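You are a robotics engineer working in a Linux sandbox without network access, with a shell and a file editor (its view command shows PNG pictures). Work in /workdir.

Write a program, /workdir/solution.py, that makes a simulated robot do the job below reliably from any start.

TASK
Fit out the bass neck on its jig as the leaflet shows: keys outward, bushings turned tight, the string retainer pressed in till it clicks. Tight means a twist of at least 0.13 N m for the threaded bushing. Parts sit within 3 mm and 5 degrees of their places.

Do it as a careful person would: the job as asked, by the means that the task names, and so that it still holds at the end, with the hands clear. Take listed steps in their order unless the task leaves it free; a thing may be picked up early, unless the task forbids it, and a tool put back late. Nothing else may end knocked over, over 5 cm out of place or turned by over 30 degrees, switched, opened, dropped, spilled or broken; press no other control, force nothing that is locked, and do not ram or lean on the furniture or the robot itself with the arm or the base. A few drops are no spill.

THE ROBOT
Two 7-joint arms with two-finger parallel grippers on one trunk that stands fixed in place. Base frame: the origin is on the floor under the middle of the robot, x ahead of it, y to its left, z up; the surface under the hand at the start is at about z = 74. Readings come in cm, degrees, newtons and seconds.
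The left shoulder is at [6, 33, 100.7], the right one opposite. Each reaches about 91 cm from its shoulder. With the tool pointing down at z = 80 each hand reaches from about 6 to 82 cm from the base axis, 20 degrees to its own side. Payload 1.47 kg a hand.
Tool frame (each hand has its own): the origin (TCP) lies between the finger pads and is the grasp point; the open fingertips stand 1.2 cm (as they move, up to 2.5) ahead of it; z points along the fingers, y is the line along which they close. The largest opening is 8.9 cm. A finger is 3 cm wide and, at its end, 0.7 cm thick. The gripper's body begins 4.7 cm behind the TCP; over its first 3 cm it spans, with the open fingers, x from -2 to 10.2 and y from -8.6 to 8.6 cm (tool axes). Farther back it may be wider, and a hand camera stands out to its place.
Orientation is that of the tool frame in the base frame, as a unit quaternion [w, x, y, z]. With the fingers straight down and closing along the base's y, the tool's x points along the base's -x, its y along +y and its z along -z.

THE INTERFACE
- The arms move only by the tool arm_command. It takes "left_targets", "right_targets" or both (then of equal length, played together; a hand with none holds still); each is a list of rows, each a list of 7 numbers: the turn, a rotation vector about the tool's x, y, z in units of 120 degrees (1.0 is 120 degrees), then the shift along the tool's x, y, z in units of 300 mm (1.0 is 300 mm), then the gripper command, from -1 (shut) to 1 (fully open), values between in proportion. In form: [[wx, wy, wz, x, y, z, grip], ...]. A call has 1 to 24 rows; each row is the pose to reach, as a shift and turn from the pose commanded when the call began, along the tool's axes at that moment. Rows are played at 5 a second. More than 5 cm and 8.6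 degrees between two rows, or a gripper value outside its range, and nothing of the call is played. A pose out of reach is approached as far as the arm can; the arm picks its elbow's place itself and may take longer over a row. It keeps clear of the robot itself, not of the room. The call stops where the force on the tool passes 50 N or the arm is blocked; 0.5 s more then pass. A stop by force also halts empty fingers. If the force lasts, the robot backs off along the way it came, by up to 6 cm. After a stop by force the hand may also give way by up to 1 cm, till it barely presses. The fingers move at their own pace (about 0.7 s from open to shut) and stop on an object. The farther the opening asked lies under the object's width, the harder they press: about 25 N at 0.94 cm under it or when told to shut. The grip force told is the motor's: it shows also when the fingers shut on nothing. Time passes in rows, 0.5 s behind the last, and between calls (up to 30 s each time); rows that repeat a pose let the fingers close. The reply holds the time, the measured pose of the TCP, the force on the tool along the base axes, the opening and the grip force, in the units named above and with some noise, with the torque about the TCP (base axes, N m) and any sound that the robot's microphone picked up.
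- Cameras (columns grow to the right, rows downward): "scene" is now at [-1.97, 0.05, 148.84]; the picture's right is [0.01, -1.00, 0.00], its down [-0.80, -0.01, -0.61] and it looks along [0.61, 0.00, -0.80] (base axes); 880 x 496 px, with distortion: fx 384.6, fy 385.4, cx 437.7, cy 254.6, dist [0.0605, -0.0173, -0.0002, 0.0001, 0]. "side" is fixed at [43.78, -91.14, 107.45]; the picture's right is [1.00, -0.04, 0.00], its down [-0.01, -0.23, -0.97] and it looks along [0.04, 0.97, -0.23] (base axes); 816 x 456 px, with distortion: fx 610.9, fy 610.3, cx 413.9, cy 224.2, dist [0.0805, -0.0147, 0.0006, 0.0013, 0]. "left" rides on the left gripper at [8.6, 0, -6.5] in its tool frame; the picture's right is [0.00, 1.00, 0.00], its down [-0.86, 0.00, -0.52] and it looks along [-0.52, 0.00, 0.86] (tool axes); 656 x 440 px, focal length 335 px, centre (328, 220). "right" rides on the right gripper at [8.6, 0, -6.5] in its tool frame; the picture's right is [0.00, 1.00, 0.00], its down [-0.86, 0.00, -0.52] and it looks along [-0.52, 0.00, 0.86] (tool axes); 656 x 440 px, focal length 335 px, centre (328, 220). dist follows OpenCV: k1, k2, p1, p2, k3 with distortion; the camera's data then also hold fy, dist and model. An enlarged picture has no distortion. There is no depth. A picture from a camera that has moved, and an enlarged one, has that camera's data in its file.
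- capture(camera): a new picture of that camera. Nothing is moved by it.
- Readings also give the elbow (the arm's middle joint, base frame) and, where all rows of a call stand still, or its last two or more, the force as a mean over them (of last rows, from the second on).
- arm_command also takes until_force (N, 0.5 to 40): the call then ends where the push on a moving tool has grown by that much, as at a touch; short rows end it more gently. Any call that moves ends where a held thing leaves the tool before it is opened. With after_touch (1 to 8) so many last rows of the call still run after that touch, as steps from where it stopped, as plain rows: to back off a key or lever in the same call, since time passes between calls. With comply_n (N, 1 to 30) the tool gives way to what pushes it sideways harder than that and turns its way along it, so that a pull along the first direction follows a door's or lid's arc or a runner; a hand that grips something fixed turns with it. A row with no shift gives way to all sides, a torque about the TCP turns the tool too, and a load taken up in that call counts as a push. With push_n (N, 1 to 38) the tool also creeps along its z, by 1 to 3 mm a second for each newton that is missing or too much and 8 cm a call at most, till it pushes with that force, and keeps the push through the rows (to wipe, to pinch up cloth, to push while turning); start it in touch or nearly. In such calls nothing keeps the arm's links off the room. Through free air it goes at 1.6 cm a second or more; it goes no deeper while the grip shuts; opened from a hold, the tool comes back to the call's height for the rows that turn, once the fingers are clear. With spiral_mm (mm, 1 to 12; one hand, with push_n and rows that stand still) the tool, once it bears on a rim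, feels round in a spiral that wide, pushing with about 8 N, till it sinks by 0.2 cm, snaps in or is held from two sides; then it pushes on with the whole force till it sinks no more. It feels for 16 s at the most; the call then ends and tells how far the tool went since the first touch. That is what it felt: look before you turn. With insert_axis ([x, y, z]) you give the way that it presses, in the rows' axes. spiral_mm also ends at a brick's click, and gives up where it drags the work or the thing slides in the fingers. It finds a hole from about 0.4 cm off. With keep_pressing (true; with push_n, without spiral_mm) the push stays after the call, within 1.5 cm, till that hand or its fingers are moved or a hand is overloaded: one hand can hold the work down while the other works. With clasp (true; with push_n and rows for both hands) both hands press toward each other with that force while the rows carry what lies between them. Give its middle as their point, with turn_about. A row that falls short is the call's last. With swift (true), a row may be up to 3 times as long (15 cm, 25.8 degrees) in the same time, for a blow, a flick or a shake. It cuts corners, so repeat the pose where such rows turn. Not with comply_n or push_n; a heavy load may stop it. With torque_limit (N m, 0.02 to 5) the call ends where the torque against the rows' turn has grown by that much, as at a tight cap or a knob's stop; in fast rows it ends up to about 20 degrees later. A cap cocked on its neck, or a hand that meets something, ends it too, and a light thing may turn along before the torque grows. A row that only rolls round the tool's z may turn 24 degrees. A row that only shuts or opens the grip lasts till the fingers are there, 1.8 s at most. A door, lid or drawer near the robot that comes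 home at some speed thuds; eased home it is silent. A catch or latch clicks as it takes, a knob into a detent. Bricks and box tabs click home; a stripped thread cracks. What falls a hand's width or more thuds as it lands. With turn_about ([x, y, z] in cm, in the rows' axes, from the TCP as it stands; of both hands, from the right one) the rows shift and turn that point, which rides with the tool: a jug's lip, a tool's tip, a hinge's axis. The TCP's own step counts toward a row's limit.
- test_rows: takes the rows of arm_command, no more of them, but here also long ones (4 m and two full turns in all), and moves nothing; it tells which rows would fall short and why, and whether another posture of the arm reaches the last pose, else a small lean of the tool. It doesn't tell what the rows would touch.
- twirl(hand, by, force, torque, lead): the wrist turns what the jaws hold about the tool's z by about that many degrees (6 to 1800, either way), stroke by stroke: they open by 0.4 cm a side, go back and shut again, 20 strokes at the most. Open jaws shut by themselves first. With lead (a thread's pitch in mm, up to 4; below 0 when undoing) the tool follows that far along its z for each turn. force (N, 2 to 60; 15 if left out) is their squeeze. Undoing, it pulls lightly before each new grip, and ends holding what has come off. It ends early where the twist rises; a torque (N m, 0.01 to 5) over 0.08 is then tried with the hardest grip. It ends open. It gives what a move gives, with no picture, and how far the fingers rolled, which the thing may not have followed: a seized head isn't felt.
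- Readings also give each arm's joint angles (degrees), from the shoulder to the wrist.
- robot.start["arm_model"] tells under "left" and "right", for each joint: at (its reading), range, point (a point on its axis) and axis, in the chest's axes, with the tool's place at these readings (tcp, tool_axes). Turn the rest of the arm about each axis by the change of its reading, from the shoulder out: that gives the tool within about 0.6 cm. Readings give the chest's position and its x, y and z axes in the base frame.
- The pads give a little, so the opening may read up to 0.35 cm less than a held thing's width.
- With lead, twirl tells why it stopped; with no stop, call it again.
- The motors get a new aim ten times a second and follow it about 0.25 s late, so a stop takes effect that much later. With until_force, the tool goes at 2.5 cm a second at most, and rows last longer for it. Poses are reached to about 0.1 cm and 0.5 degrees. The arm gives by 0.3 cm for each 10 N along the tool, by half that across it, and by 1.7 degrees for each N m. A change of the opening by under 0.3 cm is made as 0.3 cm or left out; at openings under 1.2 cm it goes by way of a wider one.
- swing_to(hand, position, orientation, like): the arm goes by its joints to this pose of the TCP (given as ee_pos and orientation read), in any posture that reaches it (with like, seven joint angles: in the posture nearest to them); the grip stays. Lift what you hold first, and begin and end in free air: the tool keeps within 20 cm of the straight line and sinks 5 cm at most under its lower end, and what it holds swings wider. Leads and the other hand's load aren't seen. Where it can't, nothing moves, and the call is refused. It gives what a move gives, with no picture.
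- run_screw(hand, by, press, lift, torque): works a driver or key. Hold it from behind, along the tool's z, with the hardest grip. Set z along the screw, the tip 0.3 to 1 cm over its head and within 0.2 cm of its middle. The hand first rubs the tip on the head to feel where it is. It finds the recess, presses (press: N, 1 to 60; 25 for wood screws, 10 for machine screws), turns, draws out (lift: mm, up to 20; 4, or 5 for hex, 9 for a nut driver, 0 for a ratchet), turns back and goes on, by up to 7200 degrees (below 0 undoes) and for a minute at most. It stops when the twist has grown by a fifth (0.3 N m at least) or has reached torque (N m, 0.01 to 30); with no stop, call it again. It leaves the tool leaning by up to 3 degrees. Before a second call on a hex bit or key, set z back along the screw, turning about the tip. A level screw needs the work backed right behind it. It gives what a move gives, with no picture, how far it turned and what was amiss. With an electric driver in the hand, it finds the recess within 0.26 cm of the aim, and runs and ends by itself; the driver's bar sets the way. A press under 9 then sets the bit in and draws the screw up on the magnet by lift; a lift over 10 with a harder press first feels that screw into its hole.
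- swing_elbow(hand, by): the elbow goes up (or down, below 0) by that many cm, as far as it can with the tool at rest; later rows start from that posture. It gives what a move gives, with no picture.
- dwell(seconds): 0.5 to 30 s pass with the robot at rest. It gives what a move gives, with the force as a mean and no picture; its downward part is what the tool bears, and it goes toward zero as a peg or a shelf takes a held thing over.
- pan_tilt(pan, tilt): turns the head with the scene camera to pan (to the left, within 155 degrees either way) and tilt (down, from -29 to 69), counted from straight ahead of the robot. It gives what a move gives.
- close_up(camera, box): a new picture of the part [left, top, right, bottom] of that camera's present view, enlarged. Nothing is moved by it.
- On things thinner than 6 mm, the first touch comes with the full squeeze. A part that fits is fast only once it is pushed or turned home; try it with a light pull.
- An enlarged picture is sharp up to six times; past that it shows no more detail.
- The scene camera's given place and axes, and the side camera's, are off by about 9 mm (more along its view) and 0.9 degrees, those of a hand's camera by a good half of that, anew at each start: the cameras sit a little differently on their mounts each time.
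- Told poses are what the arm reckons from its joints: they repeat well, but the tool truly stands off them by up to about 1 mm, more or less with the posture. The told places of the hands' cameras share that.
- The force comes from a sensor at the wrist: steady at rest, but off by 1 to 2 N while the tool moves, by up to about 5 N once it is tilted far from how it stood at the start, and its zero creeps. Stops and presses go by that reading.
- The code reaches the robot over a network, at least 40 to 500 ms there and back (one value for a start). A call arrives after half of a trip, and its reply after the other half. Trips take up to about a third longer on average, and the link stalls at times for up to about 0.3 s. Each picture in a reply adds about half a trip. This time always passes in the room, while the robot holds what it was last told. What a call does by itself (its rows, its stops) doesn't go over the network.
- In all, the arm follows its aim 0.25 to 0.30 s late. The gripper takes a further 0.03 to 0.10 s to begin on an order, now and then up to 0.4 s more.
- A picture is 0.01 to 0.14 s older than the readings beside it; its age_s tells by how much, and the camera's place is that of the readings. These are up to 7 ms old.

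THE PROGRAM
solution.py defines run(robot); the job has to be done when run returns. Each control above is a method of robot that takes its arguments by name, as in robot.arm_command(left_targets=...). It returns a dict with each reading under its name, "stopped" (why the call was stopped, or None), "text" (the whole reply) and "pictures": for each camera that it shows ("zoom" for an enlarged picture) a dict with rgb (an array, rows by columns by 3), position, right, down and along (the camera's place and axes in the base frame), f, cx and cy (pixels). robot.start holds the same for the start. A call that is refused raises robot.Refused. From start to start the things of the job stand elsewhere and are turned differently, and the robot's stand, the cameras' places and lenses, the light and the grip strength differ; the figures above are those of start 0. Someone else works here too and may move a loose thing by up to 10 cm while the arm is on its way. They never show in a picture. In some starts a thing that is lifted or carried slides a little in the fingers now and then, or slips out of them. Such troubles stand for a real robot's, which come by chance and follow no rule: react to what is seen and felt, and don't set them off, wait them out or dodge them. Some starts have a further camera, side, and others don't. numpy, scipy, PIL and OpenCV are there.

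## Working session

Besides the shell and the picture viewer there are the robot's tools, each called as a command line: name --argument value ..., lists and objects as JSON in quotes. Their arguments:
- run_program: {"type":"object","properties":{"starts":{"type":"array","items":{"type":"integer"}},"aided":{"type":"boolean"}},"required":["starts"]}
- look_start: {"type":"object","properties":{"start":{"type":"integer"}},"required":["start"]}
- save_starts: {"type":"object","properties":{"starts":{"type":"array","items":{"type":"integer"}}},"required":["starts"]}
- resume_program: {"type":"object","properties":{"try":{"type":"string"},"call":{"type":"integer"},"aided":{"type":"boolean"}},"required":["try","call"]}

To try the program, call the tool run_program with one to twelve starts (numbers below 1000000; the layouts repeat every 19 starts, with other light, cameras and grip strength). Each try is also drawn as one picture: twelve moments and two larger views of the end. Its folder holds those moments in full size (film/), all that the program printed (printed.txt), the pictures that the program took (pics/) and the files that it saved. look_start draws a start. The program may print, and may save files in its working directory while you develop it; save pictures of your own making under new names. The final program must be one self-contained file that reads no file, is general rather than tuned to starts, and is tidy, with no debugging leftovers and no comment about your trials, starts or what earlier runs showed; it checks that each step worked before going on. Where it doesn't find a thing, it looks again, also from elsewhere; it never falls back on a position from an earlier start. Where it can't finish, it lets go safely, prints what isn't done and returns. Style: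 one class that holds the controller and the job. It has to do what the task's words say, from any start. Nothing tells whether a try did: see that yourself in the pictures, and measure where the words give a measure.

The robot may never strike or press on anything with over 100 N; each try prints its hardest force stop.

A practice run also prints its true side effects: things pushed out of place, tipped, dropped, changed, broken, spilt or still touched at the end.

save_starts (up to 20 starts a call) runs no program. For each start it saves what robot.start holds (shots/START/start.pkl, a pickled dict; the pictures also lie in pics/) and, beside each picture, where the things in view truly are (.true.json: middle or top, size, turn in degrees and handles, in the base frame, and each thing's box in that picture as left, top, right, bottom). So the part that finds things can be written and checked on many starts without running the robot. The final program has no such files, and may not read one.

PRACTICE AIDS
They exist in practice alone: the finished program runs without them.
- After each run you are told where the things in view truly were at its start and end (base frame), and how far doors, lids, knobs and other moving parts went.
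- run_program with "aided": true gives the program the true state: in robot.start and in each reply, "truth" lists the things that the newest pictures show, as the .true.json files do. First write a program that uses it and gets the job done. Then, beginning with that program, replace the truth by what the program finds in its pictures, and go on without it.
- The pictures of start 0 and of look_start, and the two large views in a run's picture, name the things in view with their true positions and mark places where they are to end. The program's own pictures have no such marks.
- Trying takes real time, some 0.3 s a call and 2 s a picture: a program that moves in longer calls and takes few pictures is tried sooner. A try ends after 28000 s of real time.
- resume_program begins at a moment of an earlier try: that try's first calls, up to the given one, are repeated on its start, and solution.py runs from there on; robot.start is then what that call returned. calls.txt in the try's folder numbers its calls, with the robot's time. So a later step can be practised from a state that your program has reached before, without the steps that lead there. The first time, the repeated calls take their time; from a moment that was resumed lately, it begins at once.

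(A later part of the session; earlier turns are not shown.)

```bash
        """Slide a bushing down a post, as far as its thread."""
        head = self.fitted[f"head {number}"]
        seat = head.pose @ pose(z=BODY_TOP + HEADSTOCK_TOP - BARREL)
        bushing = self.nearest("bushing", seat)
        _, goal = self.fetch(bushing, [seat @ pose(yaw=turn) for turn in range(0, 360, 60)])
        rim = POST_TOP - BODY_TOP - HEADSTOCK_TOP + BARREL
        self.carry("left", moved(goal, z=rim + 0.9))
        goal = self.insert("left", goal, rim, 1.0, 8, head)
        self.release("left").pose = at_height(goal, bushing.pose[2, 3])
        return bushing

    def tighten_bushing(self, number):
        """Turn a bushing till the twist rises, and see that it is down on the headstock."""
        bushing = self.fitted[f"bushing {number}"]
        tool = downward(*bushing.pose[:3, 3], yaw_of(self.aim["left"])) @ pose(z=-1.03 - tip_ahead(1.7))
        if norm(self.aim["left"][:3, 3] - tool[:3, 3]) > 1:
            self.opening["left"] = 2.7
            tool = downward(*tool[:3, 3], 150 + wrap(yaw_of(bushing.pose), 60))
            self.travel("left", moved(tool, z=3))
        self.move("left", tool, until_force=5)
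        for _ in range(5):
            stop = self.call("twirl", hand="left", by=1800, force=15, torque=TWIST, lead=0.9)["stopped"]
            if stop:
                break
        self.aim["left"], self.opening["left"] = self.tool("left"), self.width("left")
        seat = pose(*bushing.pose[:2, 3], TABLE + NECK_SEAT + HEADSTOCK_TOP - BARREL, yaw_of(self.aim["left"]) + 30)
        view = self.look("left", seat[:3, 3], 6)
        bushing.pose, support = best_fit([view], "bushing", [seat, moved(seat, z=0.4)], (0.05, 0.05, 0.5, 0, 0, 10),
                                         0.3, self.screens(bushing))
        if "twist" not in str(stop) or support < 0.5 or bushing.pose[2, 3] > seat[2, 3] + 0.2:
            raise RuntimeError("the bushing did not turn down tight")
        return bushing

    def fit_nut(self):
        """Put the nut into its slot and press it down."""
        neck = self.fitted["neck"]
        nut = self.nearest("nut", neck.pose)
        _, goal = self.fetch(nut, [neck.pose @ pose(NUT_SLOT, 0, SLOT_FLOOR, turn) for turn in (0, 180)])
        self.carry("left", moved(goal, z=1.6))
        goal = self.insert("left", goal, FRETBOARD_TOP - SLOT_FLOOR, 0.35, base=neck)
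        self.release("left").pose = goal
        if abs(self.press(apply(goal, [0, 0, 1.2]), 10)) > 0.25:
            raise RuntimeError("the nut is not down in its slot")
        return nut

    def fit_retainer(self):
        """Start the retainer's pin in the small hole and press it till it clicks."""
        neck = self.fitted["neck"]
        retainer = self.nearest("retainer", neck.pose)
        _, goal = self.fetch(retainer, [neck.pose @ pose(RETAINER_HOLE, 0, HEADSTOCK_TOP + 0.7, turn) for turn in ROUND])
        self.carry("left", moved(goal, z=1.7))
        self.sounds.clear()
        goal = self.insert("left", goal, 0.9, 0.45, 10, neck)
        self.release("left", 0.6).pose = goal
        for force in (30, 36, 40):
            height = self.press(apply(goal, [0, 0, 0.4]), force)
            if self.sounds and abs(height) < 0.3:
                return retainer
        raise RuntimeError("the retainer did not click")

    def steps(self):
        """The job's steps by name, in the leaflet's order. Each returns the thing that it has dealt with."""
        steps = {"jig": self.find_jig}
        for number, post in enumerate(POSTS, 1):
            steps[f"head {number}"] = partial(self.fit_head, post)
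        steps["neck"] = self.fit_neck
        for number in range(1, 5):
            steps[f"bushing {number}"] = partial(self.start_bushing, number)
            steps[f"tightening {number}"] = partial(self.tighten_bushing, number)
        return {**steps, "nut": self.fit_nut, "retainer": self.fit_retainer}

    def work(self):
        """Do the first step that is not done; after trouble, let go, look round afresh and try again."""
        steps, troubles = self.steps(), Counter()
        while (left := [name for name in steps if name not in self.fitted]) and troubles[left[0]] < 10:
            try:
                self.fitted[left[0]] = steps[left[0]]()
                self.fitted[left[0]].fixed = True
            except RuntimeError as trouble:
                print(f"{left[0]}: {trouble}")
                troubles[left[0]] += 1
                self.surveyed = False
                with suppress(RuntimeError):
                    self.let_go()
        for hand in HANDS:
            with suppress(RuntimeError):
                self.park(hand)
        print("Not done: " + ", ".join(left) if left else "The neck is fitted out.")


def run(robot):
    NeckFitter(robot).work()
EOF
python3 - <<'EOF'
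def sub(p, old, new, n=1):
    s=open(p).read(); assert old in s, (p, old); open(p,'w').write(s.replace(old,new,n))
sub('/workdir/src/a_geometry.py','GIVE = 0.03','TWIST = 0.19  # the twist in N m at which a bushing counts as tight, with a margin over the 0.13 asked for\nGIVE = 0.03')
p='/workdir/dev/log.py'
sub(p,"'fit_bushing', 'fit_nut'","'start_bushing', 'tighten_bushing', 'fit_nut'")
sub(p,"fitted=f.fitted)","fitted=f.fitted, surveyed=f.surveyed, last_held=f.last_held)")
sub(p,"""    import sys
    d = between(frame, T)""","""    import sys
    if sys._getframe(1).f_code.co_name in ('<genexpr>', '<listcomp>'): return T, s
    d = between(frame, T)""")
sub(p,"NeckFitter.call, NeckFitter.look = call, look\n","""NeckFitter.call, NeckFitter.look = call, look
_best = best_fit
def best_fit(views, kind, starts, spread, reach, others):
    T, s = _best(views, kind, starts, spread, reach, others)
    import sys
    print('   best', sys._getframe(1).f_code.co_name, kind, [v.n for v in views], 'sup %.2f' % s, T[:3, 3], 'yaw %.1f tilt %.0f' % (yaw_of(T), tilt_of(T)))
    pickle.dump(dict(kind=kind, frame=starts[0], T=T, spread=spread, reach=reach, others=others, axes=None, views=[v.n for v in views]), open('f%03d_%s_%d.pkl' % (DEV.n, kind, len([f for f in os.listdir('.') if f.startswith('f%03d_' % DEV.n)])), 'wb'))
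    return T, s
_take, _sight = NeckFitter.take, NeckFitter.sight_held
def take(self, thing, plan):
    def p():
        t = time.time(); g = plan(); T = thing.pose @ g.hold
        print('   plan', thing.kind, g.use, g.hand, 'w %.1f o %.1f' % (g.width, g.opening), 'lean %.0f roll %.0f' % (angle(T[:3, 2], [0, 0, -1]), np.degrees(np.arcsin(T[2, 1]))), 'to', g.goal[:3, 3], 'tilt %.0f' % tilt_of(g.goal), '%.1fs' % (time.time() - t)); return g
    return _take(self, thing, p)
def sight_held(self, hand):
    before = self.held[hand].pose; v = _sight(self, hand); after = self.held[hand].pose; d = after[:3, 3] - before[:3, 3]; r = before[:3, :3] @ between(before, after)[3:]
    if norm(d) > .2 or norm(r) > 2: print('   SLID', d, r)
    return v
NeckFitter.take, NeckFitter.sight_held = take, sight_held
""")
EOF
./build.sh dev/log.py && time python3 -c "
import solution as s; print({k:len(v) for k,v in s.GRASPS.items()}); print(s.LOOSE['retainer'].usual[0][:3,3], s.LOOSE['retainer'].usual[2][:3,3])"
```

```text
{'neck': 500, 'head': 792, 'bushing': 3588, 'nut': 68, 'retainer': 3648}
[ 0.   0.  74.8] [ 0.    0.   74.88]
real	0m0.669s
user	0m0.814s
sys	0m0.044s
```

```bash
cd /workdir && ls && wc -l src/*.py dev/log.py && cat build.sh && cat src/a_geometry.py src/b_shapes.py
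```

```text
base.py
build.sh
dev
kin.py
lg
lib.py
mont.py
off.py
pics
pl.pkl
pr.pkl
pr2.pkl
runs
shots
solution.py
src
src_v1
start0
   96 src/a_geometry.py
  190 src/b_shapes.py
  265 src/c_vision.py
   79 src/c_zgrasps.py
  197 src/d_motion.py
  100 src/e_finding.py
  280 src/f_handling.py
  148 src/g_job.py
   84 dev/log.py
 1439 total
#!/bin/sh
# build.sh [dev files]: solution.py = src/*.py + the dev files given
cd /workdir; cat src/*.py "$@" > solution.py; cat src/*.py > lib.py; python3 -c "import solution"
"""Fit out a bass neck on its jig: machine heads, neck, bushings, nut and string retainer.

Lengths are in cm, angles in degrees, and poses are 4 x 4 matrices. Every part has a small edge
model. The hand cameras are calibrated on the jig, parts are found by matching their models to
the pictures, and each part is measured again in the fingers before it is put in.
"""
from collections import Counter
from contextlib import suppress
from functools import partial
from itertools import product
from types import SimpleNamespace

import cv2
import numpy as np
from numpy.linalg import inv, norm
from scipy import fft
from scipy.optimize import least_squares
from scipy.spatial import ConvexHull, KDTree
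from scipy.spatial.transform import Rotation

TABLE = 74.0
HANDS = ("left", "right")
SIDE = {"left": 1, "right": -1}
OTHER = {"left": "right", "right": "left"}
SHOULDER = {hand: np.array([6, 33 * SIDE[hand], 100.7]) for hand in HANDS}
KEEP_OFF = 10.0  # the least level distance of a wrist or hand camera from the other shoulder
FREE_AIR = 14.0  # the TCP's height over the table at which the fingers clear all the work
TWIST = 0.19  # the twist in N m at which a bushing counts as tight, with a margin over the 0.13 asked for
GIVE = 0.03  # how far the arm gives along the tool for each newton


# ---------------------------------------------------------------------------------- poses

def pose(x=0.0, y=0.0, z=0.0, yaw=0.0, pitch=0.0, roll=0.0):
    result = np.eye(4)
    result[:3, :3] = Rotation.from_euler("ZYX", [yaw, pitch, roll], degrees=True).as_matrix()
    result[:3, 3] = x, y, z
    return result


def step(vector):
    """The pose given by a shift and a rotation vector."""
    result = np.eye(4)
    result[:3, :3] = cv2.Rodrigues(np.radians(np.asarray(vector[3:], float)))[0]
    result[:3, 3] = vector[:3]
    return result


def between(a, b):
    """The shift and rotation vector that lead from pose a to pose b, in the axes of a."""
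    change = inv(a) @ b
    return np.r_[change[:3, 3], Rotation.from_matrix(change[:3, :3]).as_rotvec(degrees=True)]


def apply(frame, points):
    return np.asarray(points, float) @ frame[:3, :3].T + frame[:3, 3]


def moved(frame, x=0.0, y=0.0, z=0.0):
    """The pose shifted along the base axes."""
    result = frame.copy()
    result[:3, 3] += x, y, z
    return result


def at_height(frame, z):
    return moved(frame, z=z - frame[2, 3])


def downward(x, y, z, yaw):
    """A tool pose with the fingers down; at yaw 0 the camera is on the robot's side."""
    return pose(x, y, z, yaw, pitch=180)


def yaw_of(frame):
    return np.degrees(np.arctan2(-frame[0, 1], frame[1, 1]))


def tilt_of(frame):
    """How far a thing's z is off the vertical."""
    return angle(frame[:3, 2], [0, 0, 1])


def wrap(angle, period=360):
    return (angle + period / 2) % period - period / 2


def angle(a, b):
    return np.degrees(np.arccos(np.clip(np.dot(a, b) / norm(a) / norm(b), -1, 1)))


def apart(a, b):
    """The level distance of two poses."""
    return norm(a[:2, 3] - b[:2, 3])


# --------------------------------------------------------------------------------- shapes

def circle(radius, x=0.0, y=0.0, count=24):
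    turn = np.arange(count) * 2 * np.pi / count
    return np.c_[x + radius * np.sin(turn), y + radius * np.cos(turn)]


def hexagon(across_flats):
    return circle(across_flats / np.sqrt(3), count=6)


def rectangle(length, width, x=0.0, y=0.0):
    return np.array([[-1, -1], [1, -1], [1, 1], [-1, 1]]) * [length / 2, width / 2] + [x, y]


def level(outline, *heights):
    """The corners of an outline at each of the heights."""
    return np.vstack([np.c_[outline, np.full(len(outline), z)] for z in heights])


def make_shape(solids, loops=(), lines=(), spacing=0.25, creases=True):
    """Sample the edges of convex solids, and of loops and lines drawn on their top faces."""
    edges = []
    for corners in solids:
        hull = ConvexHull(corners)
        for face, neighbours in enumerate(hull.neighbors):
            for corner, other in enumerate(neighbours):
                normals = hull.equations[[face, other], :3]
                if face < other and angle(*normals) > 2:
                    edges.append((*corners[np.delete(hull.simplices[face], corner)], *normals))
    up = np.array([0.0, 0.0, 1.0])
    for loop in loops:
        edges += [(a, b, up, up) for a, b in zip(loop, np.roll(loop, -1, axis=0))]
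    for line in lines:
        edges += [(a, b, up, up) for a, b in zip(line[:-1], line[1:])]
    samples = []
    for a, b, first, second in edges:
        a, b = np.array(a, float), np.array(b, float)
        count = int(np.ceil(norm(b - a) / spacing))
        crisp = creases and not 1 < angle(first, second) < 35
        samples += [(*(a + (b - a) * (i + 0.5) / count), *(b - a) / norm(b - a), *first, *second,
                     crisp, norm(b - a) / count) for i in range(count)]
    samples = np.array(samples)
    planes = [np.unique(ConvexHull(corners).equations.round(4), axis=0) for corners in solids]
    return SimpleNamespace(points=samples[:, 0:3], tangents=samples[:, 3:6], planes=planes,
                           normals=samples[:, 6:12].reshape(-1, 2, 3), crisp=samples[:, 12] > 0,
                           lengths=samples[:, 13], solids=solids, corners=np.vstack(solids))


# The jig and the neck have their origin amid the four pockets or holes, with x toward the heel.
POSTS = [(-2.5, -2.5), (-2.5, 2.5), (2.5, -2.5), (2.5, 2.5)]
PLATE_TOP, POCKET_FLOOR = 1.7, 1.2
BODY_TOP, POST_TOP, BARREL = 1.4, 4.88, 0.79
HEADSTOCK_TOP, SLOT_FLOOR, FRETBOARD_TOP = 1.41, 1.48, 2.12
NECK_SEAT = POCKET_FLOOR + BODY_TOP
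RETAINER_HOLE, NUT_SLOT, NECK_BALANCE, CRADLE = 4.91, 7.22, 17.3, 39.0


def jig_shape():
    solids = [level(rectangle(11.97, 9.18), 0, PLATE_TOP), level(rectangle(37.2, 7.54, 24.4), 0, 1.2),
              level(rectangle(3.96, 6.3, CRADLE), 1.2, NECK_SEAT),
              *(level(rectangle(3.96, 0.7, CRADLE, y), 1.2, 3.45) for y in (-3.43, 3.43))]
    pockets = [level(rectangle(3.08, 2.48, x, y), PLATE_TOP) for x, y in POSTS]
    screws = [level(circle(0.33, x, y, 12), 1.3) for x in (7.9, 42.02) for y in (-2.78, 2.78)]
    return make_shape(solids, pockets + screws, spacing=0.4)


def neck_shape():
    frets = 7.58 + 53.32 * (1 - 2 ** (-np.arange(19) / 12))
    fretboard = np.array([(7.56, -2.19), (43, -2.74), (43, 2.74), (7.56, 2.19)])
    half = np.array([(-6.4, 2.4), (-6.35, 2.8), (-6.05, 3.22), (-4.6, 4.06), (-3.7, 4.31), (3.6, 4.08),
                     (4.4, 3.86), (5, 3.38), (6, 2.3)])
    solids = [level(np.r_[half, half * [1, -1]], 0, 1.38), level(fretboard, 1.45, FRETBOARD_TOP),
              level(rectangle(0.54, 4.38, 6.62), 1.45, FRETBOARD_TOP)]
    holes = [level(circle(0.74, x, y, 20), HEADSTOCK_TOP) for x, y in POSTS]
    holes.append(level(circle(0.21, RETAINER_HOLE, 0, 10), HEADSTOCK_TOP))
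    dots = [level(circle(0.325, frets[n - 1:n + 1].mean(), y, 10), FRETBOARD_TOP)
            for n, y in ((3, 0), (5, 0), (7, 0), (9, 0), (12, -0.9), (12, 0.9), (15, 0), (17, 0))]
    wires = [[(x + side, -1.9, 2.17), (x + side, 1.9, 2.17)] for x in frets[1:] for side in (-0.105, 0.105)]
    return make_shape(solids, holes + dots, wires, spacing=0.5)


def head_shape():
    """A machine head: origin under the post, key along -y."""
    turn = np.arange(28) * 2 * np.pi / 28
    radius = 1.207 - 0.065 * np.cos(2 * turn) - 0.064 * np.cos(3 * turn)
    face, rim = (np.c_[r * np.sin(turn), -4.189 - r * np.cos(turn)] for r in (radius, radius + 0.167))
    body = np.r_[level(rectangle(2.98, 2.39), 0.15), level(rectangle(2.93, 2.35), 1.37)]
    cap = np.r_[level(circle(0.453), 4.758), level(circle(0.358), POST_TOP)]
    shaft = level(circle(0.298, 0, 0.975, 16), -3.3, -1.0)[:, [0, 2, 1]]
    key = np.r_[level(face, 0.72, 1.226), level(rim, 0.97, 1.032)]
    slot = [[(x, -0.3, POST_TOP), (x, 0.3, POST_TOP)] for x in (-0.06, 0.06)]
    return make_shape([body, level(circle(0.673), 1.0, 1.8), level(circle(0.45), 1.0, 4.76), cap, shaft, key],
                      lines=slot)


def bushing_shape():
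    """A bushing: origin under the barrel, two flats facing x."""
    return make_shape([level(circle(0.652), 0, BARREL), level(circle(1.064), BARREL, 0.911),
                       np.r_[level(hexagon(1.716), 0.911, 1.495), level(hexagon(1.58), 1.6)]],
                      [level(hexagon(0.851), 1.6)], spacing=0.2)


def nut_shape():
    marks = [[(-0.25, y + side, 1.2), (0.25, y + side, 1.2)]
             for y in (-1.65, -0.55, 0.55, 1.65) for side in (-0.13, 0.13)]
    return make_shape([level(rectangle(0.6, 4.4), 0, 1.2)], lines=marks, spacing=0.2)


def retainer_shape():
    """The string retainer: origin in the middle of its head, pin along -z."""
    return make_shape([np.r_[level(circle(0.8), -0.35, 0.3), level(circle(0.7), -0.4, 0.4)],
                       level(circle(0.5), -0.7, -0.4),
                       np.r_[level(circle(0.2, count=12), -1.5, -0.7), level(circle(0.12, count=12), -1.6)]],
                      spacing=0.12, creases=False)


SHAPES = {"jig": jig_shape(), "neck": neck_shape(), "head": head_shape(), "bushing": bushing_shape(),
          "nut": nut_shape(), "retainer": retainer_shape(),
          "board": make_shape([level(rectangle(21, 4), 0, 0.8)], spacing=0.5)}
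WORK_AREA = np.array([(-29, -20.5, 0), (51, 25, 0)])  # the bench round the jig, in the jig's axes


def settled(kind, frame):
    """The pose raised or lowered so that the thing lies on the table."""
    lowest = apply(frame, SHAPES[kind].corners)[:, 2].min() if tilt_of(frame) > 1 else frame[2, 3]
    return moved(frame, z=TABLE - lowest)


def loose_kind(kind, count, least, turn, symmetry, span, usual=((0, 0),), fallen=(), tint=None):
    """What the search needs to know of a kind of thing.

    These are: how many there are, the least score of a match, the step of the turns to try, the
    turn that leaves it looking the same, the height of a close picture, the (pitch, roll) of the
    ways that it lies as a rule and after a fall, and the mix of log colours that marks it out.
    """
    usual, fallen = ([settled(kind, pose(pitch=pitch, roll=roll)) for pitch, roll in ways] for ways in (usual, fallen))
    return SimpleNamespace(count=count, least=least, turn=turn, symmetry=symmetry, span=span, usual=usual,
                           restings=usual + fallen, tint=tint)


LOOSE = {"neck": loose_kind("neck", 1, 0.45, 3, 360, 20),
         "board": loose_kind("board", 1, 0.7, 3, 180, 20),
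         "head": loose_kind("head", 4, 0.4, 5, 360, 12,
                            fallen=[(90, 0), (-90, 0), (106, 0), (-106, 0), (0, -90), (0, -102), (0, 140)]),
         "bushing": loose_kind("bushing", 4, 0.4, 10, 60, 5, fallen=[(110, 0), (180, 0), (63, 0)], tint=(0.7, 0.3, -1)),
         "nut": loose_kind("nut", 1, 0.36, 5, 180, 6, fallen=[(90, 0), (180, 0)], tint=(0, 0, 1)),
         "retainer": loose_kind("retainer", 1, 0.33, 10, 10, 5, [(90, 0), (180, 0), (62, 0)], tint=(0, -1.3, 0))}
LEVELS = (0, 1.4, 4.3)  # the heights of the table, the jig and the fitted neck


def points_of(thing):
    return apply(thing.pose, SHAPES[thing.kind].points)


def on_table(thing):
    return abs(settled(thing.kind, thing.pose)[2, 3] - thing.pose[2, 3]) < 0.3


def head_seat(x, y):
    return pose(x, y, POCKET_FLOOR, 0 if y < 0 else 180)


def seated_heads(jig):
    """Points on the four machine heads as they are to sit in the jig."""
    return np.vstack([apply(jig @ head_seat(x, y), SHAPES["head"].points) for x, y in POSTS])


CAMERA_MOUNT = pose(8.63, 0, -6.48, pitch=-31.15) @ pose(yaw=90)


def tip_ahead(opening):
    """How far the fingertips stand ahead of the TCP."""
    return np.interp(opening, [0, 1.07, 2.2, 3.6, 5.28, 7.08, 8.87], [2.45, 2.5, 2.48, 2.39, 2.2, 1.79, 1.2])


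def hand_boxes(opening):
    """The hand as boxes (low corner, high corner) in the tool frame, the fingers first."""
    tip, inner = tip_ahead(opening), opening / 2
    boxes = []
    for thickness, near, far in ((0.75, 0, 1.8), (1.3, 1.8, 3.5), (3.0, 3.5, 5), (4.2, 5, 8)):
        boxes += [[(-1.5, inner, tip - far), (1.5, inner + thickness, tip - near)],
                  [(-1.5, -inner - thickness, tip - far), (1.5, -inner, tip - near)]]
    return np.array(boxes + [[(-2, -5, -12), (10.5, 5, -4.7)]])


def box_planes(low, high):
    return np.c_[np.r_[np.eye(3), -np.eye(3)], np.r_[-np.asarray(high), low]]
```

```bash
cd /workdir && cat src/c_vision.py src/c_zgrasps.py
```

```text
# --------------------------------------------------------------------------------- vision

def project(view, points):
    """Pixels of points given in the camera's axes."""
    return view.f * points[..., :2] / np.maximum(points[..., 2:], 0.5) + view.centre


def screened(points, eye, solids, margin):
    """Which points lie in or behind convex solids, grown by the margin, as seen from the eye."""
    hidden = np.zeros(len(points), bool)
    for planes in solids:
        outside = points @ planes[:, :3].T + planes[:, 3] - margin
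        rate = (eye - points) @ planes[:, :3].T + 1e-9
        crossing = -outside / rate
        enter = np.where(rate < 0, crossing, 0).max(axis=1)
        hidden |= np.maximum(enter, 0) < np.where(rate > 0, crossing, 1).min(axis=1)
    return hidden


def outline_from(shape, eye):
    """Which edge samples show from the eye, given in the shape's axes."""
    facing = np.einsum("nkj,nj->nk", shape.normals, eye - shape.points) > 0
    shown = (facing[:, 0] != facing[:, 1]) | (facing.all(axis=1) & shape.crisp)
    shown[shown] = ~screened(shape.points[shown], eye, shape.planes, -0.02)
    return shown


def in_sight(view, points, others=()):
    """Which points (base axes) lie in the picture, clear of the fingers and of other things."""
    pixels = project(view, apply(inv(view.camera), points))
    seen = (pixels > 6).all(axis=1) & (pixels < np.array(view.rgb.shape[1::-1]) - 6).all(axis=1)
    for frame, solids, margin in [(view.tool, view.fingers, 0.12), *others]:
        local = inv(frame)
        seen[seen] = ~screened(apply(local, points[seen]), apply(local, view.camera[:3, 3]), solids, margin)
    return seen


def find_edges(view, pixels, tangents, reach):
    """Search across each edge sample: the edge's offset, normal and strength, in pixels."""
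    normals = tangents[:, ::-1] * [-1, 1]
    offsets = np.arange(-reach - 1.0, reach + 2.0)
    grid = (pixels[:, None, None] + normals[:, None, None] * offsets[:, None, None]
            + tangents[:, None, None] * np.array([-2.0, 0.0, 2.0])[:, None])
    grid = grid.astype(np.float32).reshape(len(pixels), -1, 2)
    profile = cv2.remap(view.soft, grid, None, cv2.INTER_LINEAR, borderMode=cv2.BORDER_REPLICATE)
    slope = norm(np.gradient(profile.reshape(len(pixels), -1, 3, 3).mean(axis=2), axis=1), axis=2)
    middle = slope[:, 1:-1]
    peaks = middle * (middle >= slope[:, :-2]) * (middle >= slope[:, 2:])
    merit = np.sqrt(peaks) * np.exp(-(offsets[1:-1] / reach) ** 2)
    best, index = merit.argmax(axis=1) + 1, np.arange(len(pixels))
    before, peak, after = (slope[index, best + i] for i in (-1, 0, 1))
    fraction = np.clip(0.5 * (before - after) / (before - 2 * peak + after - 1e-9), -1, 1)
    strength = np.clip((peak - 0.08) / 0.25, 0, 1) * (merit.max(axis=1) > 0)
    return offsets[best] + fraction, normals, strength


def align(views, shape, placing, spread, reach, others=()):
    """Fit parameters to the edges in the views.

    placing(parameters, view) gives the shape's pose in the base frame as that view sees it, spread
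    is each parameter's expected size and reach the farthest that an edge may be off, in cm.
    Returns the parameters and the share of the model's edges that the pictures bear out.
    """
    spread = np.asarray(spread, float)
    values, support = np.zeros(len(spread)), 0.0
    for distance in [*np.geomspace(reach, 0.06, 6), 0.06]:
        errors, slopes, weights, lengths, scales = [], [], [], [], []
        for view in views:
            frame = placing(values, view)
            shown = outline_from(shape, apply(inv(frame), view.camera[:3, 3]))
            shown[shown] = in_sight(view, apply(frame, shape.points[shown]), others)
            if shown.sum() < 6:
                continue
            points, to_camera = shape.points[shown], inv(view.camera)
            pixels = project(view, apply(to_camera @ frame, points))
            tangents = project(view, apply(to_camera @ frame, points + 0.01 * shape.tangents[shown])) - pixels
            tangents /= norm(tangents, axis=1, keepdims=True) + 1e-9
            scale = view.f / np.median(apply(to_camera @ frame, points)[:, 2])
            search = int(max(2, round(distance * scale)))
            offsets, normals, strength = find_edges(view, pixels, tangents, search)
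            shifted = [project(view, apply(to_camera @ placing(values + change, view), points)) - pixels
                       for change in 1e-2 * np.eye(len(values))]
            errors.append(offsets)
            slopes.append(100 * np.einsum("knj,nj->nk", np.array(shifted), normals))
            lengths.append(shape.lengths[shown])
            weights.append(strength * lengths[-1] / 0.25)
            scales.append(np.full(len(points), max(0.7, search / 4)))
        if not errors:
            return values, 0.0
        errors, slopes, weights, lengths, scales = map(np.concatenate, (errors, slopes, weights, lengths, scales))
        change = np.zeros(len(values))
        for _ in range(8):
            trust = weights / (scales ** 2 + (errors - slopes @ change) ** 2)
            change = np.linalg.solve(slopes.T @ (slopes * trust[:, None]) + np.diag(spread ** -2),
                                     slopes.T @ (trust * errors) - values / spread ** 2)
        values = values + change
        support = 0.25 * np.sum(weights * (np.abs(errors - slopes @ change) < 2 * scales)) / lengths.sum()
    return values, support


ON_TABLE, ANYHOW = (1, 1, 0, 0, 0, 20), (1, 1, 1, 20, 20, 20)


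def refine(views, kind, frame, spread=ON_TABLE, reach=0.3, others=(), axes=None):
    """Fit a thing's pose to the views. The spread applies along the axes given, else the base's."""
    free = np.flatnonzero(spread)
    pivot = moved(np.eye(4), *frame[:3, 3]) if axes is None else axes
    rest = inv(pivot) @ frame

    def placing(values, _=None):
        vector = np.zeros(6)
        vector[free] = values
        return pivot @ step(vector) @ rest

    values, support = align(views, SHAPES[kind], placing, np.asarray(spread)[free], reach, others)
    return placing(values), support


def overhead(view, low, size, z, pitch):
    """The view redrawn on a level grid (rows along x, columns along y), and where it is valid."""
    x, y = np.meshgrid(low[0] + pitch * np.arange(size[0]), low[1] + pitch * np.arange(size[1]), indexing="ij")
    points = np.dstack([x, y, np.full_like(x, z)])
    local = apply(inv(view.camera), points)
    soft = cv2.GaussianBlur(view.soft, (0, 0), 0.3 * pitch * view.f / np.median(local[..., 2]))
    image = cv2.remap(soft, project(view, local).astype(np.float32), None, cv2.INTER_LINEAR,
                      borderMode=cv2.BORDER_REPLICATE)
    coarse = points[::4, ::4]
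    valid = in_sight(view, coarse.reshape(-1, 3)).reshape(coarse.shape[:2]).astype(np.float32)
    valid = cv2.resize(cv2.erode(valid, np.ones((3, 3))), size[::-1])
    return image, valid * (local[..., 2] / norm(local, axis=2)) ** 2 / norm(local, axis=2)


def edge_field(views, low, size, z, pitch):
    """Edge directions on a level grid as complex numbers at twice the angle, averaged over views."""
    total, weight = np.zeros(size, np.complex64), np.full(size, 1e-4, np.float32)
    for view in views:
        image, valid = overhead(view, low, size, z, pitch)
        slope = cv2.Sobel(image, -1, 0, 1, scale=1 / 8) + 1j * cv2.Sobel(image, -1, 1, 0, scale=1 / 8)
        field = (slope ** 2).sum(axis=2)
        total += valid * field / (np.abs(field) + 0.04)
        weight += valid
    field = total / weight
    return cv2.GaussianBlur(field.real, (0, 0), 0.7) + 1j * cv2.GaussianBlur(field.imag, (0, 0), 0.7)


def spot_field(views, low, size, z, pitch, tint):
    """How far small spots stand out from their surroundings in a mix of the log colours, 0 to 1."""
    total, weight = np.zeros(size), np.full(size, 1e-4)
    disc = cv2.getStructuringElement(cv2.MORPH_ELLIPSE, (int(3 / pitch) | 1,) * 2)
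    for view in views:
        image, valid = overhead(view, low, size, z, pitch)
        total += valid * np.tanh(4 * cv2.morphologyEx(np.log(image + 1) @ tint, cv2.MORPH_TOPHAT, disc)) ** 2
        weight += valid
    return total / weight


def spot_template(corners, size, pitch):
    """Plus over the solids' footprint and minus in a band round it, with the origin at cell 0."""
    inside = np.zeros(size, np.uint8)
    for solid in corners:
        cells = (solid[:, 1::-1] / pitch + np.array(size[::-1]) // 2) * 16
        cv2.fillConvexPoly(inside, cv2.convexHull(cells.astype(np.int32)), 1, shift=4)
    distance = cv2.distanceTransform(1 - inside, cv2.DIST_L2, 3) * pitch
    band = (distance > 0.15) & (distance < 0.8)
    return fft.ifftshift(inside / inside.sum() - band / band.sum())


def match(views, kind, resting, low, high, yaws, count, extent=12.0, pitch=0.125):
    """The best poses of a thing that rests in the given way, by correlating outline and tint."""
    shape = SHAPES[kind]
    shown = outline_from(shape, apply(inv(resting), [0.1, 0.1, 500]))
    points, tangents = apply(resting, shape.points), shape.tangents @ resting[:3, :3].T
    shown &= (norm(points[:, :2], axis=1) < extent) & (np.abs(tangents[:, 2]) < 0.5)
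    points, tangents, lengths = points[shown], tangents[shown], shape.lengths[shown]
    border = norm(points[:, :2], axis=1).max() + 1.5
    origin = np.asarray(low, float) - border
    size = tuple(fft.next_fast_len(int(n)) for n in (np.asarray(high) + border - origin) / pitch)
    layers = np.round(points[:, 2] / 0.4)
    layers = [layers == n for n in np.unique(layers) if lengths[layers == n].sum() > 0.06 * lengths.sum()]
    spectra = [fft.fft2(edge_field(views, origin, size, points[layer, 2].mean(), pitch)) for layer in layers]
    tint = LOOSE[kind].tint if kind in LOOSE else None
    if tint:
        spots = fft.fft2(spot_field(views, origin, size, points[:, 2].mean(), pitch, np.array(tint, float)))
    best, best_yaw = np.full(size, -1.0), np.zeros(size)
    for yaw in yaws:
        turn = np.exp(1j * np.radians(yaw))
        places = (points[:, 0] + 1j * points[:, 1]) * turn / pitch
        values = -((tangents[:, 0] + 1j * tangents[:, 1]) * turn) ** 2 * lengths / lengths.sum()
        total = 0
        for layer, spectrum in zip(layers, spectra):
            template = np.zeros(size, np.complex64)
            cells = places[layer].real.round().astype(int), places[layer].imag.round().astype(int)
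            np.add.at(template, cells, values[layer])
            total = total + spectrum * fft.fft2(template).conj()
        if tint:
            template = spot_template([apply(pose(yaw=yaw) @ resting, s) for s in shape.solids], size, pitch)
            total = (total + spots * fft.fft2(template).conj()) / 2
        score = fft.ifft2(total).real
        best_yaw[score > best], best = yaw, np.maximum(best, score)
    x, y = np.meshgrid(*(origin[i] + pitch * np.arange(size[i]) for i in range(2)), indexing="ij")
    best[(x < low[0]) | (x > high[0]) | (y < low[1]) | (y > high[1])] = -1
    found = []
    while len(found) < count and best.max() > 0:
        cell = np.unravel_index(best.argmax(), size)
        found.append((pose(x[cell], y[cell], 0, best_yaw[cell]) @ resting, best[cell]))
        best[np.hypot(x - x[cell], y - y[cell]) < 1.5] = -1
    return found


def candidates(views, kind, low, high, count, fallen=False):
    """Poses and scores of a loose thing, the best first: as it lies as a rule, or anyhow after a fall."""
    loose, found = LOOSE[kind], []
    for resting, z in product(loose.restings, LEVELS) if fallen else product(loose.usual, [0]):
        turns = range(0, loose.symmetry if tilt_of(resting) % 180 < 1 else 360, loose.turn)
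        found += match(views, kind, moved(resting, z=z), low, high, turns, count)
    return sorted(found, key=lambda each: -each[1])


def best_fit(views, kind, starts, spread, reach, others):
    return max((refine(views, kind, start, spread, reach, others) for start in starts), key=lambda fit: fit[1])


def fit_anyhow(views, kind, place, others):
    """The pose of a thing that lies near a place in any way, and the support that it has."""
    starts = [frame for frame, _ in candidates(views[:1], kind, place - 3, place + 3, 1, fallen=True)]
    frame, support = best_fit(views, kind, starts, ANYHOW, 0.6, others)
    for _ in range(3):
        starts = [frame @ step(sign * nudge) for nudge in np.diag([0.6, 0.6, 0.6, 15, 15, 25]) for sign in (-1, 1)]
        frame, gained = best_fit(views, kind, [frame, *starts], ANYHOW, 0.4, others)
        if gained < support + 0.02:
            break
        support = gained
    return frame, support


def covers(thing, point, margin):
    """Whether a point lies within the margin of a thing's footprint."""
    outline = cv2.convexHull(apply(thing.pose, SHAPES[thing.kind].corners)[:, :2].astype(np.float32))
    return cv2.pointPolygonTest(outline, (float(point[0]), float(point[1])), True) > -margin


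def calibrate(views, jig, along):
    """Fit a hand camera's mount and the jig's pose to views of the jig's part at x = along."""
    spread = np.array([0.5, 0.5, 0.5, 0.7, 0.7, 0.7, 2, 2, 3])
    marks = level(rectangle(6, 6, along), PLATE_TOP)

    def jig_at(values):
        return jig @ pose(along + values[6], values[7], 0, values[8]) @ pose(-along)

    def placing(values, view):
        return view.camera @ inv(view.tool @ CAMERA_MOUNT @ step(values[:6])) @ jig_at(values)

    def misfit(values):
        misses = [project(view, apply(inv(view.camera) @ placing(values, view), marks))
                  - project(view, apply(inv(view.camera) @ frame, marks)) for view, frame in zip(views, rough)]
        return np.r_[np.ravel(misses) / 4, values / spread]

    middle, yaws = apply(jig, [along, 0, 0])[:2], yaw_of(jig) + np.arange(-3, 4)
    rough = [match([view], "jig", pose(-along, 0, TABLE), middle - 2.5, middle + 2.5, yaws, 1, 8)[0][0]
             for view in views]
    first = least_squares(misfit, np.zeros(9), loss="soft_l1").x
    values, support = align(views, SHAPES["jig"], lambda change, view: placing(first + change, view), spread, 0.3)
    return CAMERA_MOUNT @ step((first + values)[:6]), jig_at(first + values), support


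# --------------------------------------------------------------------------------- grasps

def pinches(use, point, width, yaws, leans=(0,), rolls=(0,), asides=(0,), depth=0.0, spares=(1.0, 0.5), cost=0.0):
    """Grasps in a thing's axes, for one use: to fit it, to give it to the other hand or to move it.

    The tool points down the thing's z. It is turned by a yaw, leant about its closing line, rolled
    about its x and shifted aside along its x. Its fingertips reach past the point by the depth; with
    no depth, their lowest corner stays level with it. Spare is the extra opening on the way there.
    """
    grasps = []
    for yaw, lean, roll in product(yaws, leans, rolls):
        dip = 0 if depth else 1.3 * abs(np.sin(np.radians(lean))) + width / 2 * abs(np.sin(np.radians(roll)))
        turned = moved(downward(*point, yaw), z=dip) @ pose(pitch=lean, roll=roll)
        grasps += [SimpleNamespace(use=use, width=width, opening=width + spare, cost=cost + abs(aside) - spare / 2,
                                   hold=moved(turned, *turned[:3, :3] @ [aside, 0, depth - tip_ahead(width)]))
                   for aside, spare in product(asides, spares)]
    return grasps


ROUND, FLATS, SHIFTS = range(0, 360, 15), range(30, 390, 60), (0, -1, 1)
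GRASPS = {
    "neck": [grasp for off in (0, -1.5, 1.5, -3, 3)
             for grasp in pinches("fit", (NECK_BALANCE + off, 0, 0.25), 4.8, (0, 180), (0, -15, 15, 30, 40),
                                  (0, -6, 6, -12, 12), spares=(2, 1), cost=abs(off))],
    "head": [*(grasp for yaw in ROUND for grasp in pinches("fit", (0, 0, 2.4), 0.9, [yaw], (0, -20, 20), spares=[1.4],
                                                           cost=abs(wrap(yaw - 90)) / 90)),
             *pinches("move", (0, 0, 2.2), 0.9, ROUND, (-60, -45, -30, 30, 45, 60), asides=SHIFTS, spares=[1.4]),
             *pinches("move", (0, 0, 0.7), 2.96, (90, 270), ROUND, asides=SHIFTS, depth=0.4, cost=1)],
    "bushing": [*pinches("fit", (0, 0, 1.0), 1.7, FLATS),
                *pinches("give", (0, 0, -0.88), 1.3, ROUND, [-90], depth=0.4),
                *pinches("give", (0, 0, 0.62), 1.3, ROUND, [180]),
                *pinches("move", (0, 0, 1.0), 1.7, FLATS, asides=(-0.8, 0.8)),
                *pinches("move", (0, 0, 0.85), 2.13, ROUND, ROUND, asides=SHIFTS, depth=0.35, cost=1)],
    "nut": [*pinches("fit", (0, 0, 0.75), 0.6, (90, 270), spares=(1.2, 0.7)),
            *pinches("give", (0, 0, 0.6), 4.4, (0, 180), (-90, 180), depth=0.15),
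            *pinches("move", (0, 0, 0.75), 0.6, (90, 270), asides=(-1.5, 1.5), spares=(1.2, 0.7)),
            *pinches("move", (0, 0, 0.6), 4.4, (0, 180), (0, -90, 90, 180), asides=SHIFTS, depth=0.15, cost=1)],
    "retainer": [*pinches("fit", (0, 0, -0.14), 1.6, ROUND),
                 *pinches("give", (0, 0, -2.35), 0.4, ROUND, [-90], depth=0.5, spares=(1.2, 0.7)),
                 *pinches("give", (0, 0, -0.85), 0.4, ROUND, [180], spares=[1.0]),
                 *pinches("give", (0, 0, -1.1), 0.4, ROUND, [180], asides=SHIFTS, spares=[1.0], cost=0.5),
                 *pinches("move", (0, 0, 0), 1.6, ROUND, ROUND, asides=SHIFTS, depth=0.4, cost=1)]}


def slant(tool):
    """What it costs that a tool does not point straight down; endless where it leans too far."""
    lean, roll = np.degrees(np.arccos(np.clip(-tool[2, 2], -1, 1))), np.degrees(np.arcsin(min(1, abs(tool[2, 1]))))
    return lean / 15 + roll / 4 if lean < 63 and roll < 30 else np.inf


def box_corners(boxes):
    return np.array([(box[i, 0], box[j, 1], box[k, 2]) for box in boxes for i, j, k in np.ndindex(2, 2, 2)])


def clearance(tool, opening, points, floor):
    """The least distance from the hand to the points; zero where it meets the floor that it works on."""
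    boxes = hand_boxes(opening)
    if apply(tool, box_corners(boxes))[:, 2].min() < floor + 0.1:
        return 0.0
    local = apply(inv(tool), points[norm(points[:, :2] - tool[:2, 3], axis=1) < 14])
    return norm(np.maximum(boxes[:, :1] - local, local - boxes[:, 1:]).clip(0), axis=2).min(initial=9)


def way_out(points, obstacles):
    """The least level shift that frees a thing's points from under the obstacles' points."""
    tree = KDTree(obstacles[obstacles[:, 2] > points[:, 2].min() + 1.3, :2])
    shifts = np.vstack([(0, 0), *(circle(radius, count=12) for radius in (0.7, 1.4, 2.1, 2.8))])
    return max(shifts, key=lambda shift: min(tree.query(points[:, :2] + shift)[0].min(), 0.5) - 0.05 * norm(shift))


def headroom(load, obstacles, margin):
    """How far the load's points must be raised to pass over the obstacles' points by the margin."""
    low, high = load[:, :2].min(axis=0) - 1, load[:, :2].max(axis=0) + 1
    obstacles = obstacles[((obstacles[:, :2] > low) & (obstacles[:, :2] < high)).all(axis=1)]
    pairs = KDTree(load[:, :2]).sparse_distance_matrix(KDTree(obstacles[:, :2]), 1.0, output_type="ndarray")
    overlap = obstacles[pairs["j"], 2] - load[pairs["i"], 2]
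    return max(0, overlap.max(initial=-9) + margin, TABLE + PLATE_TOP + 0.6 - load[:, 2].min())
```

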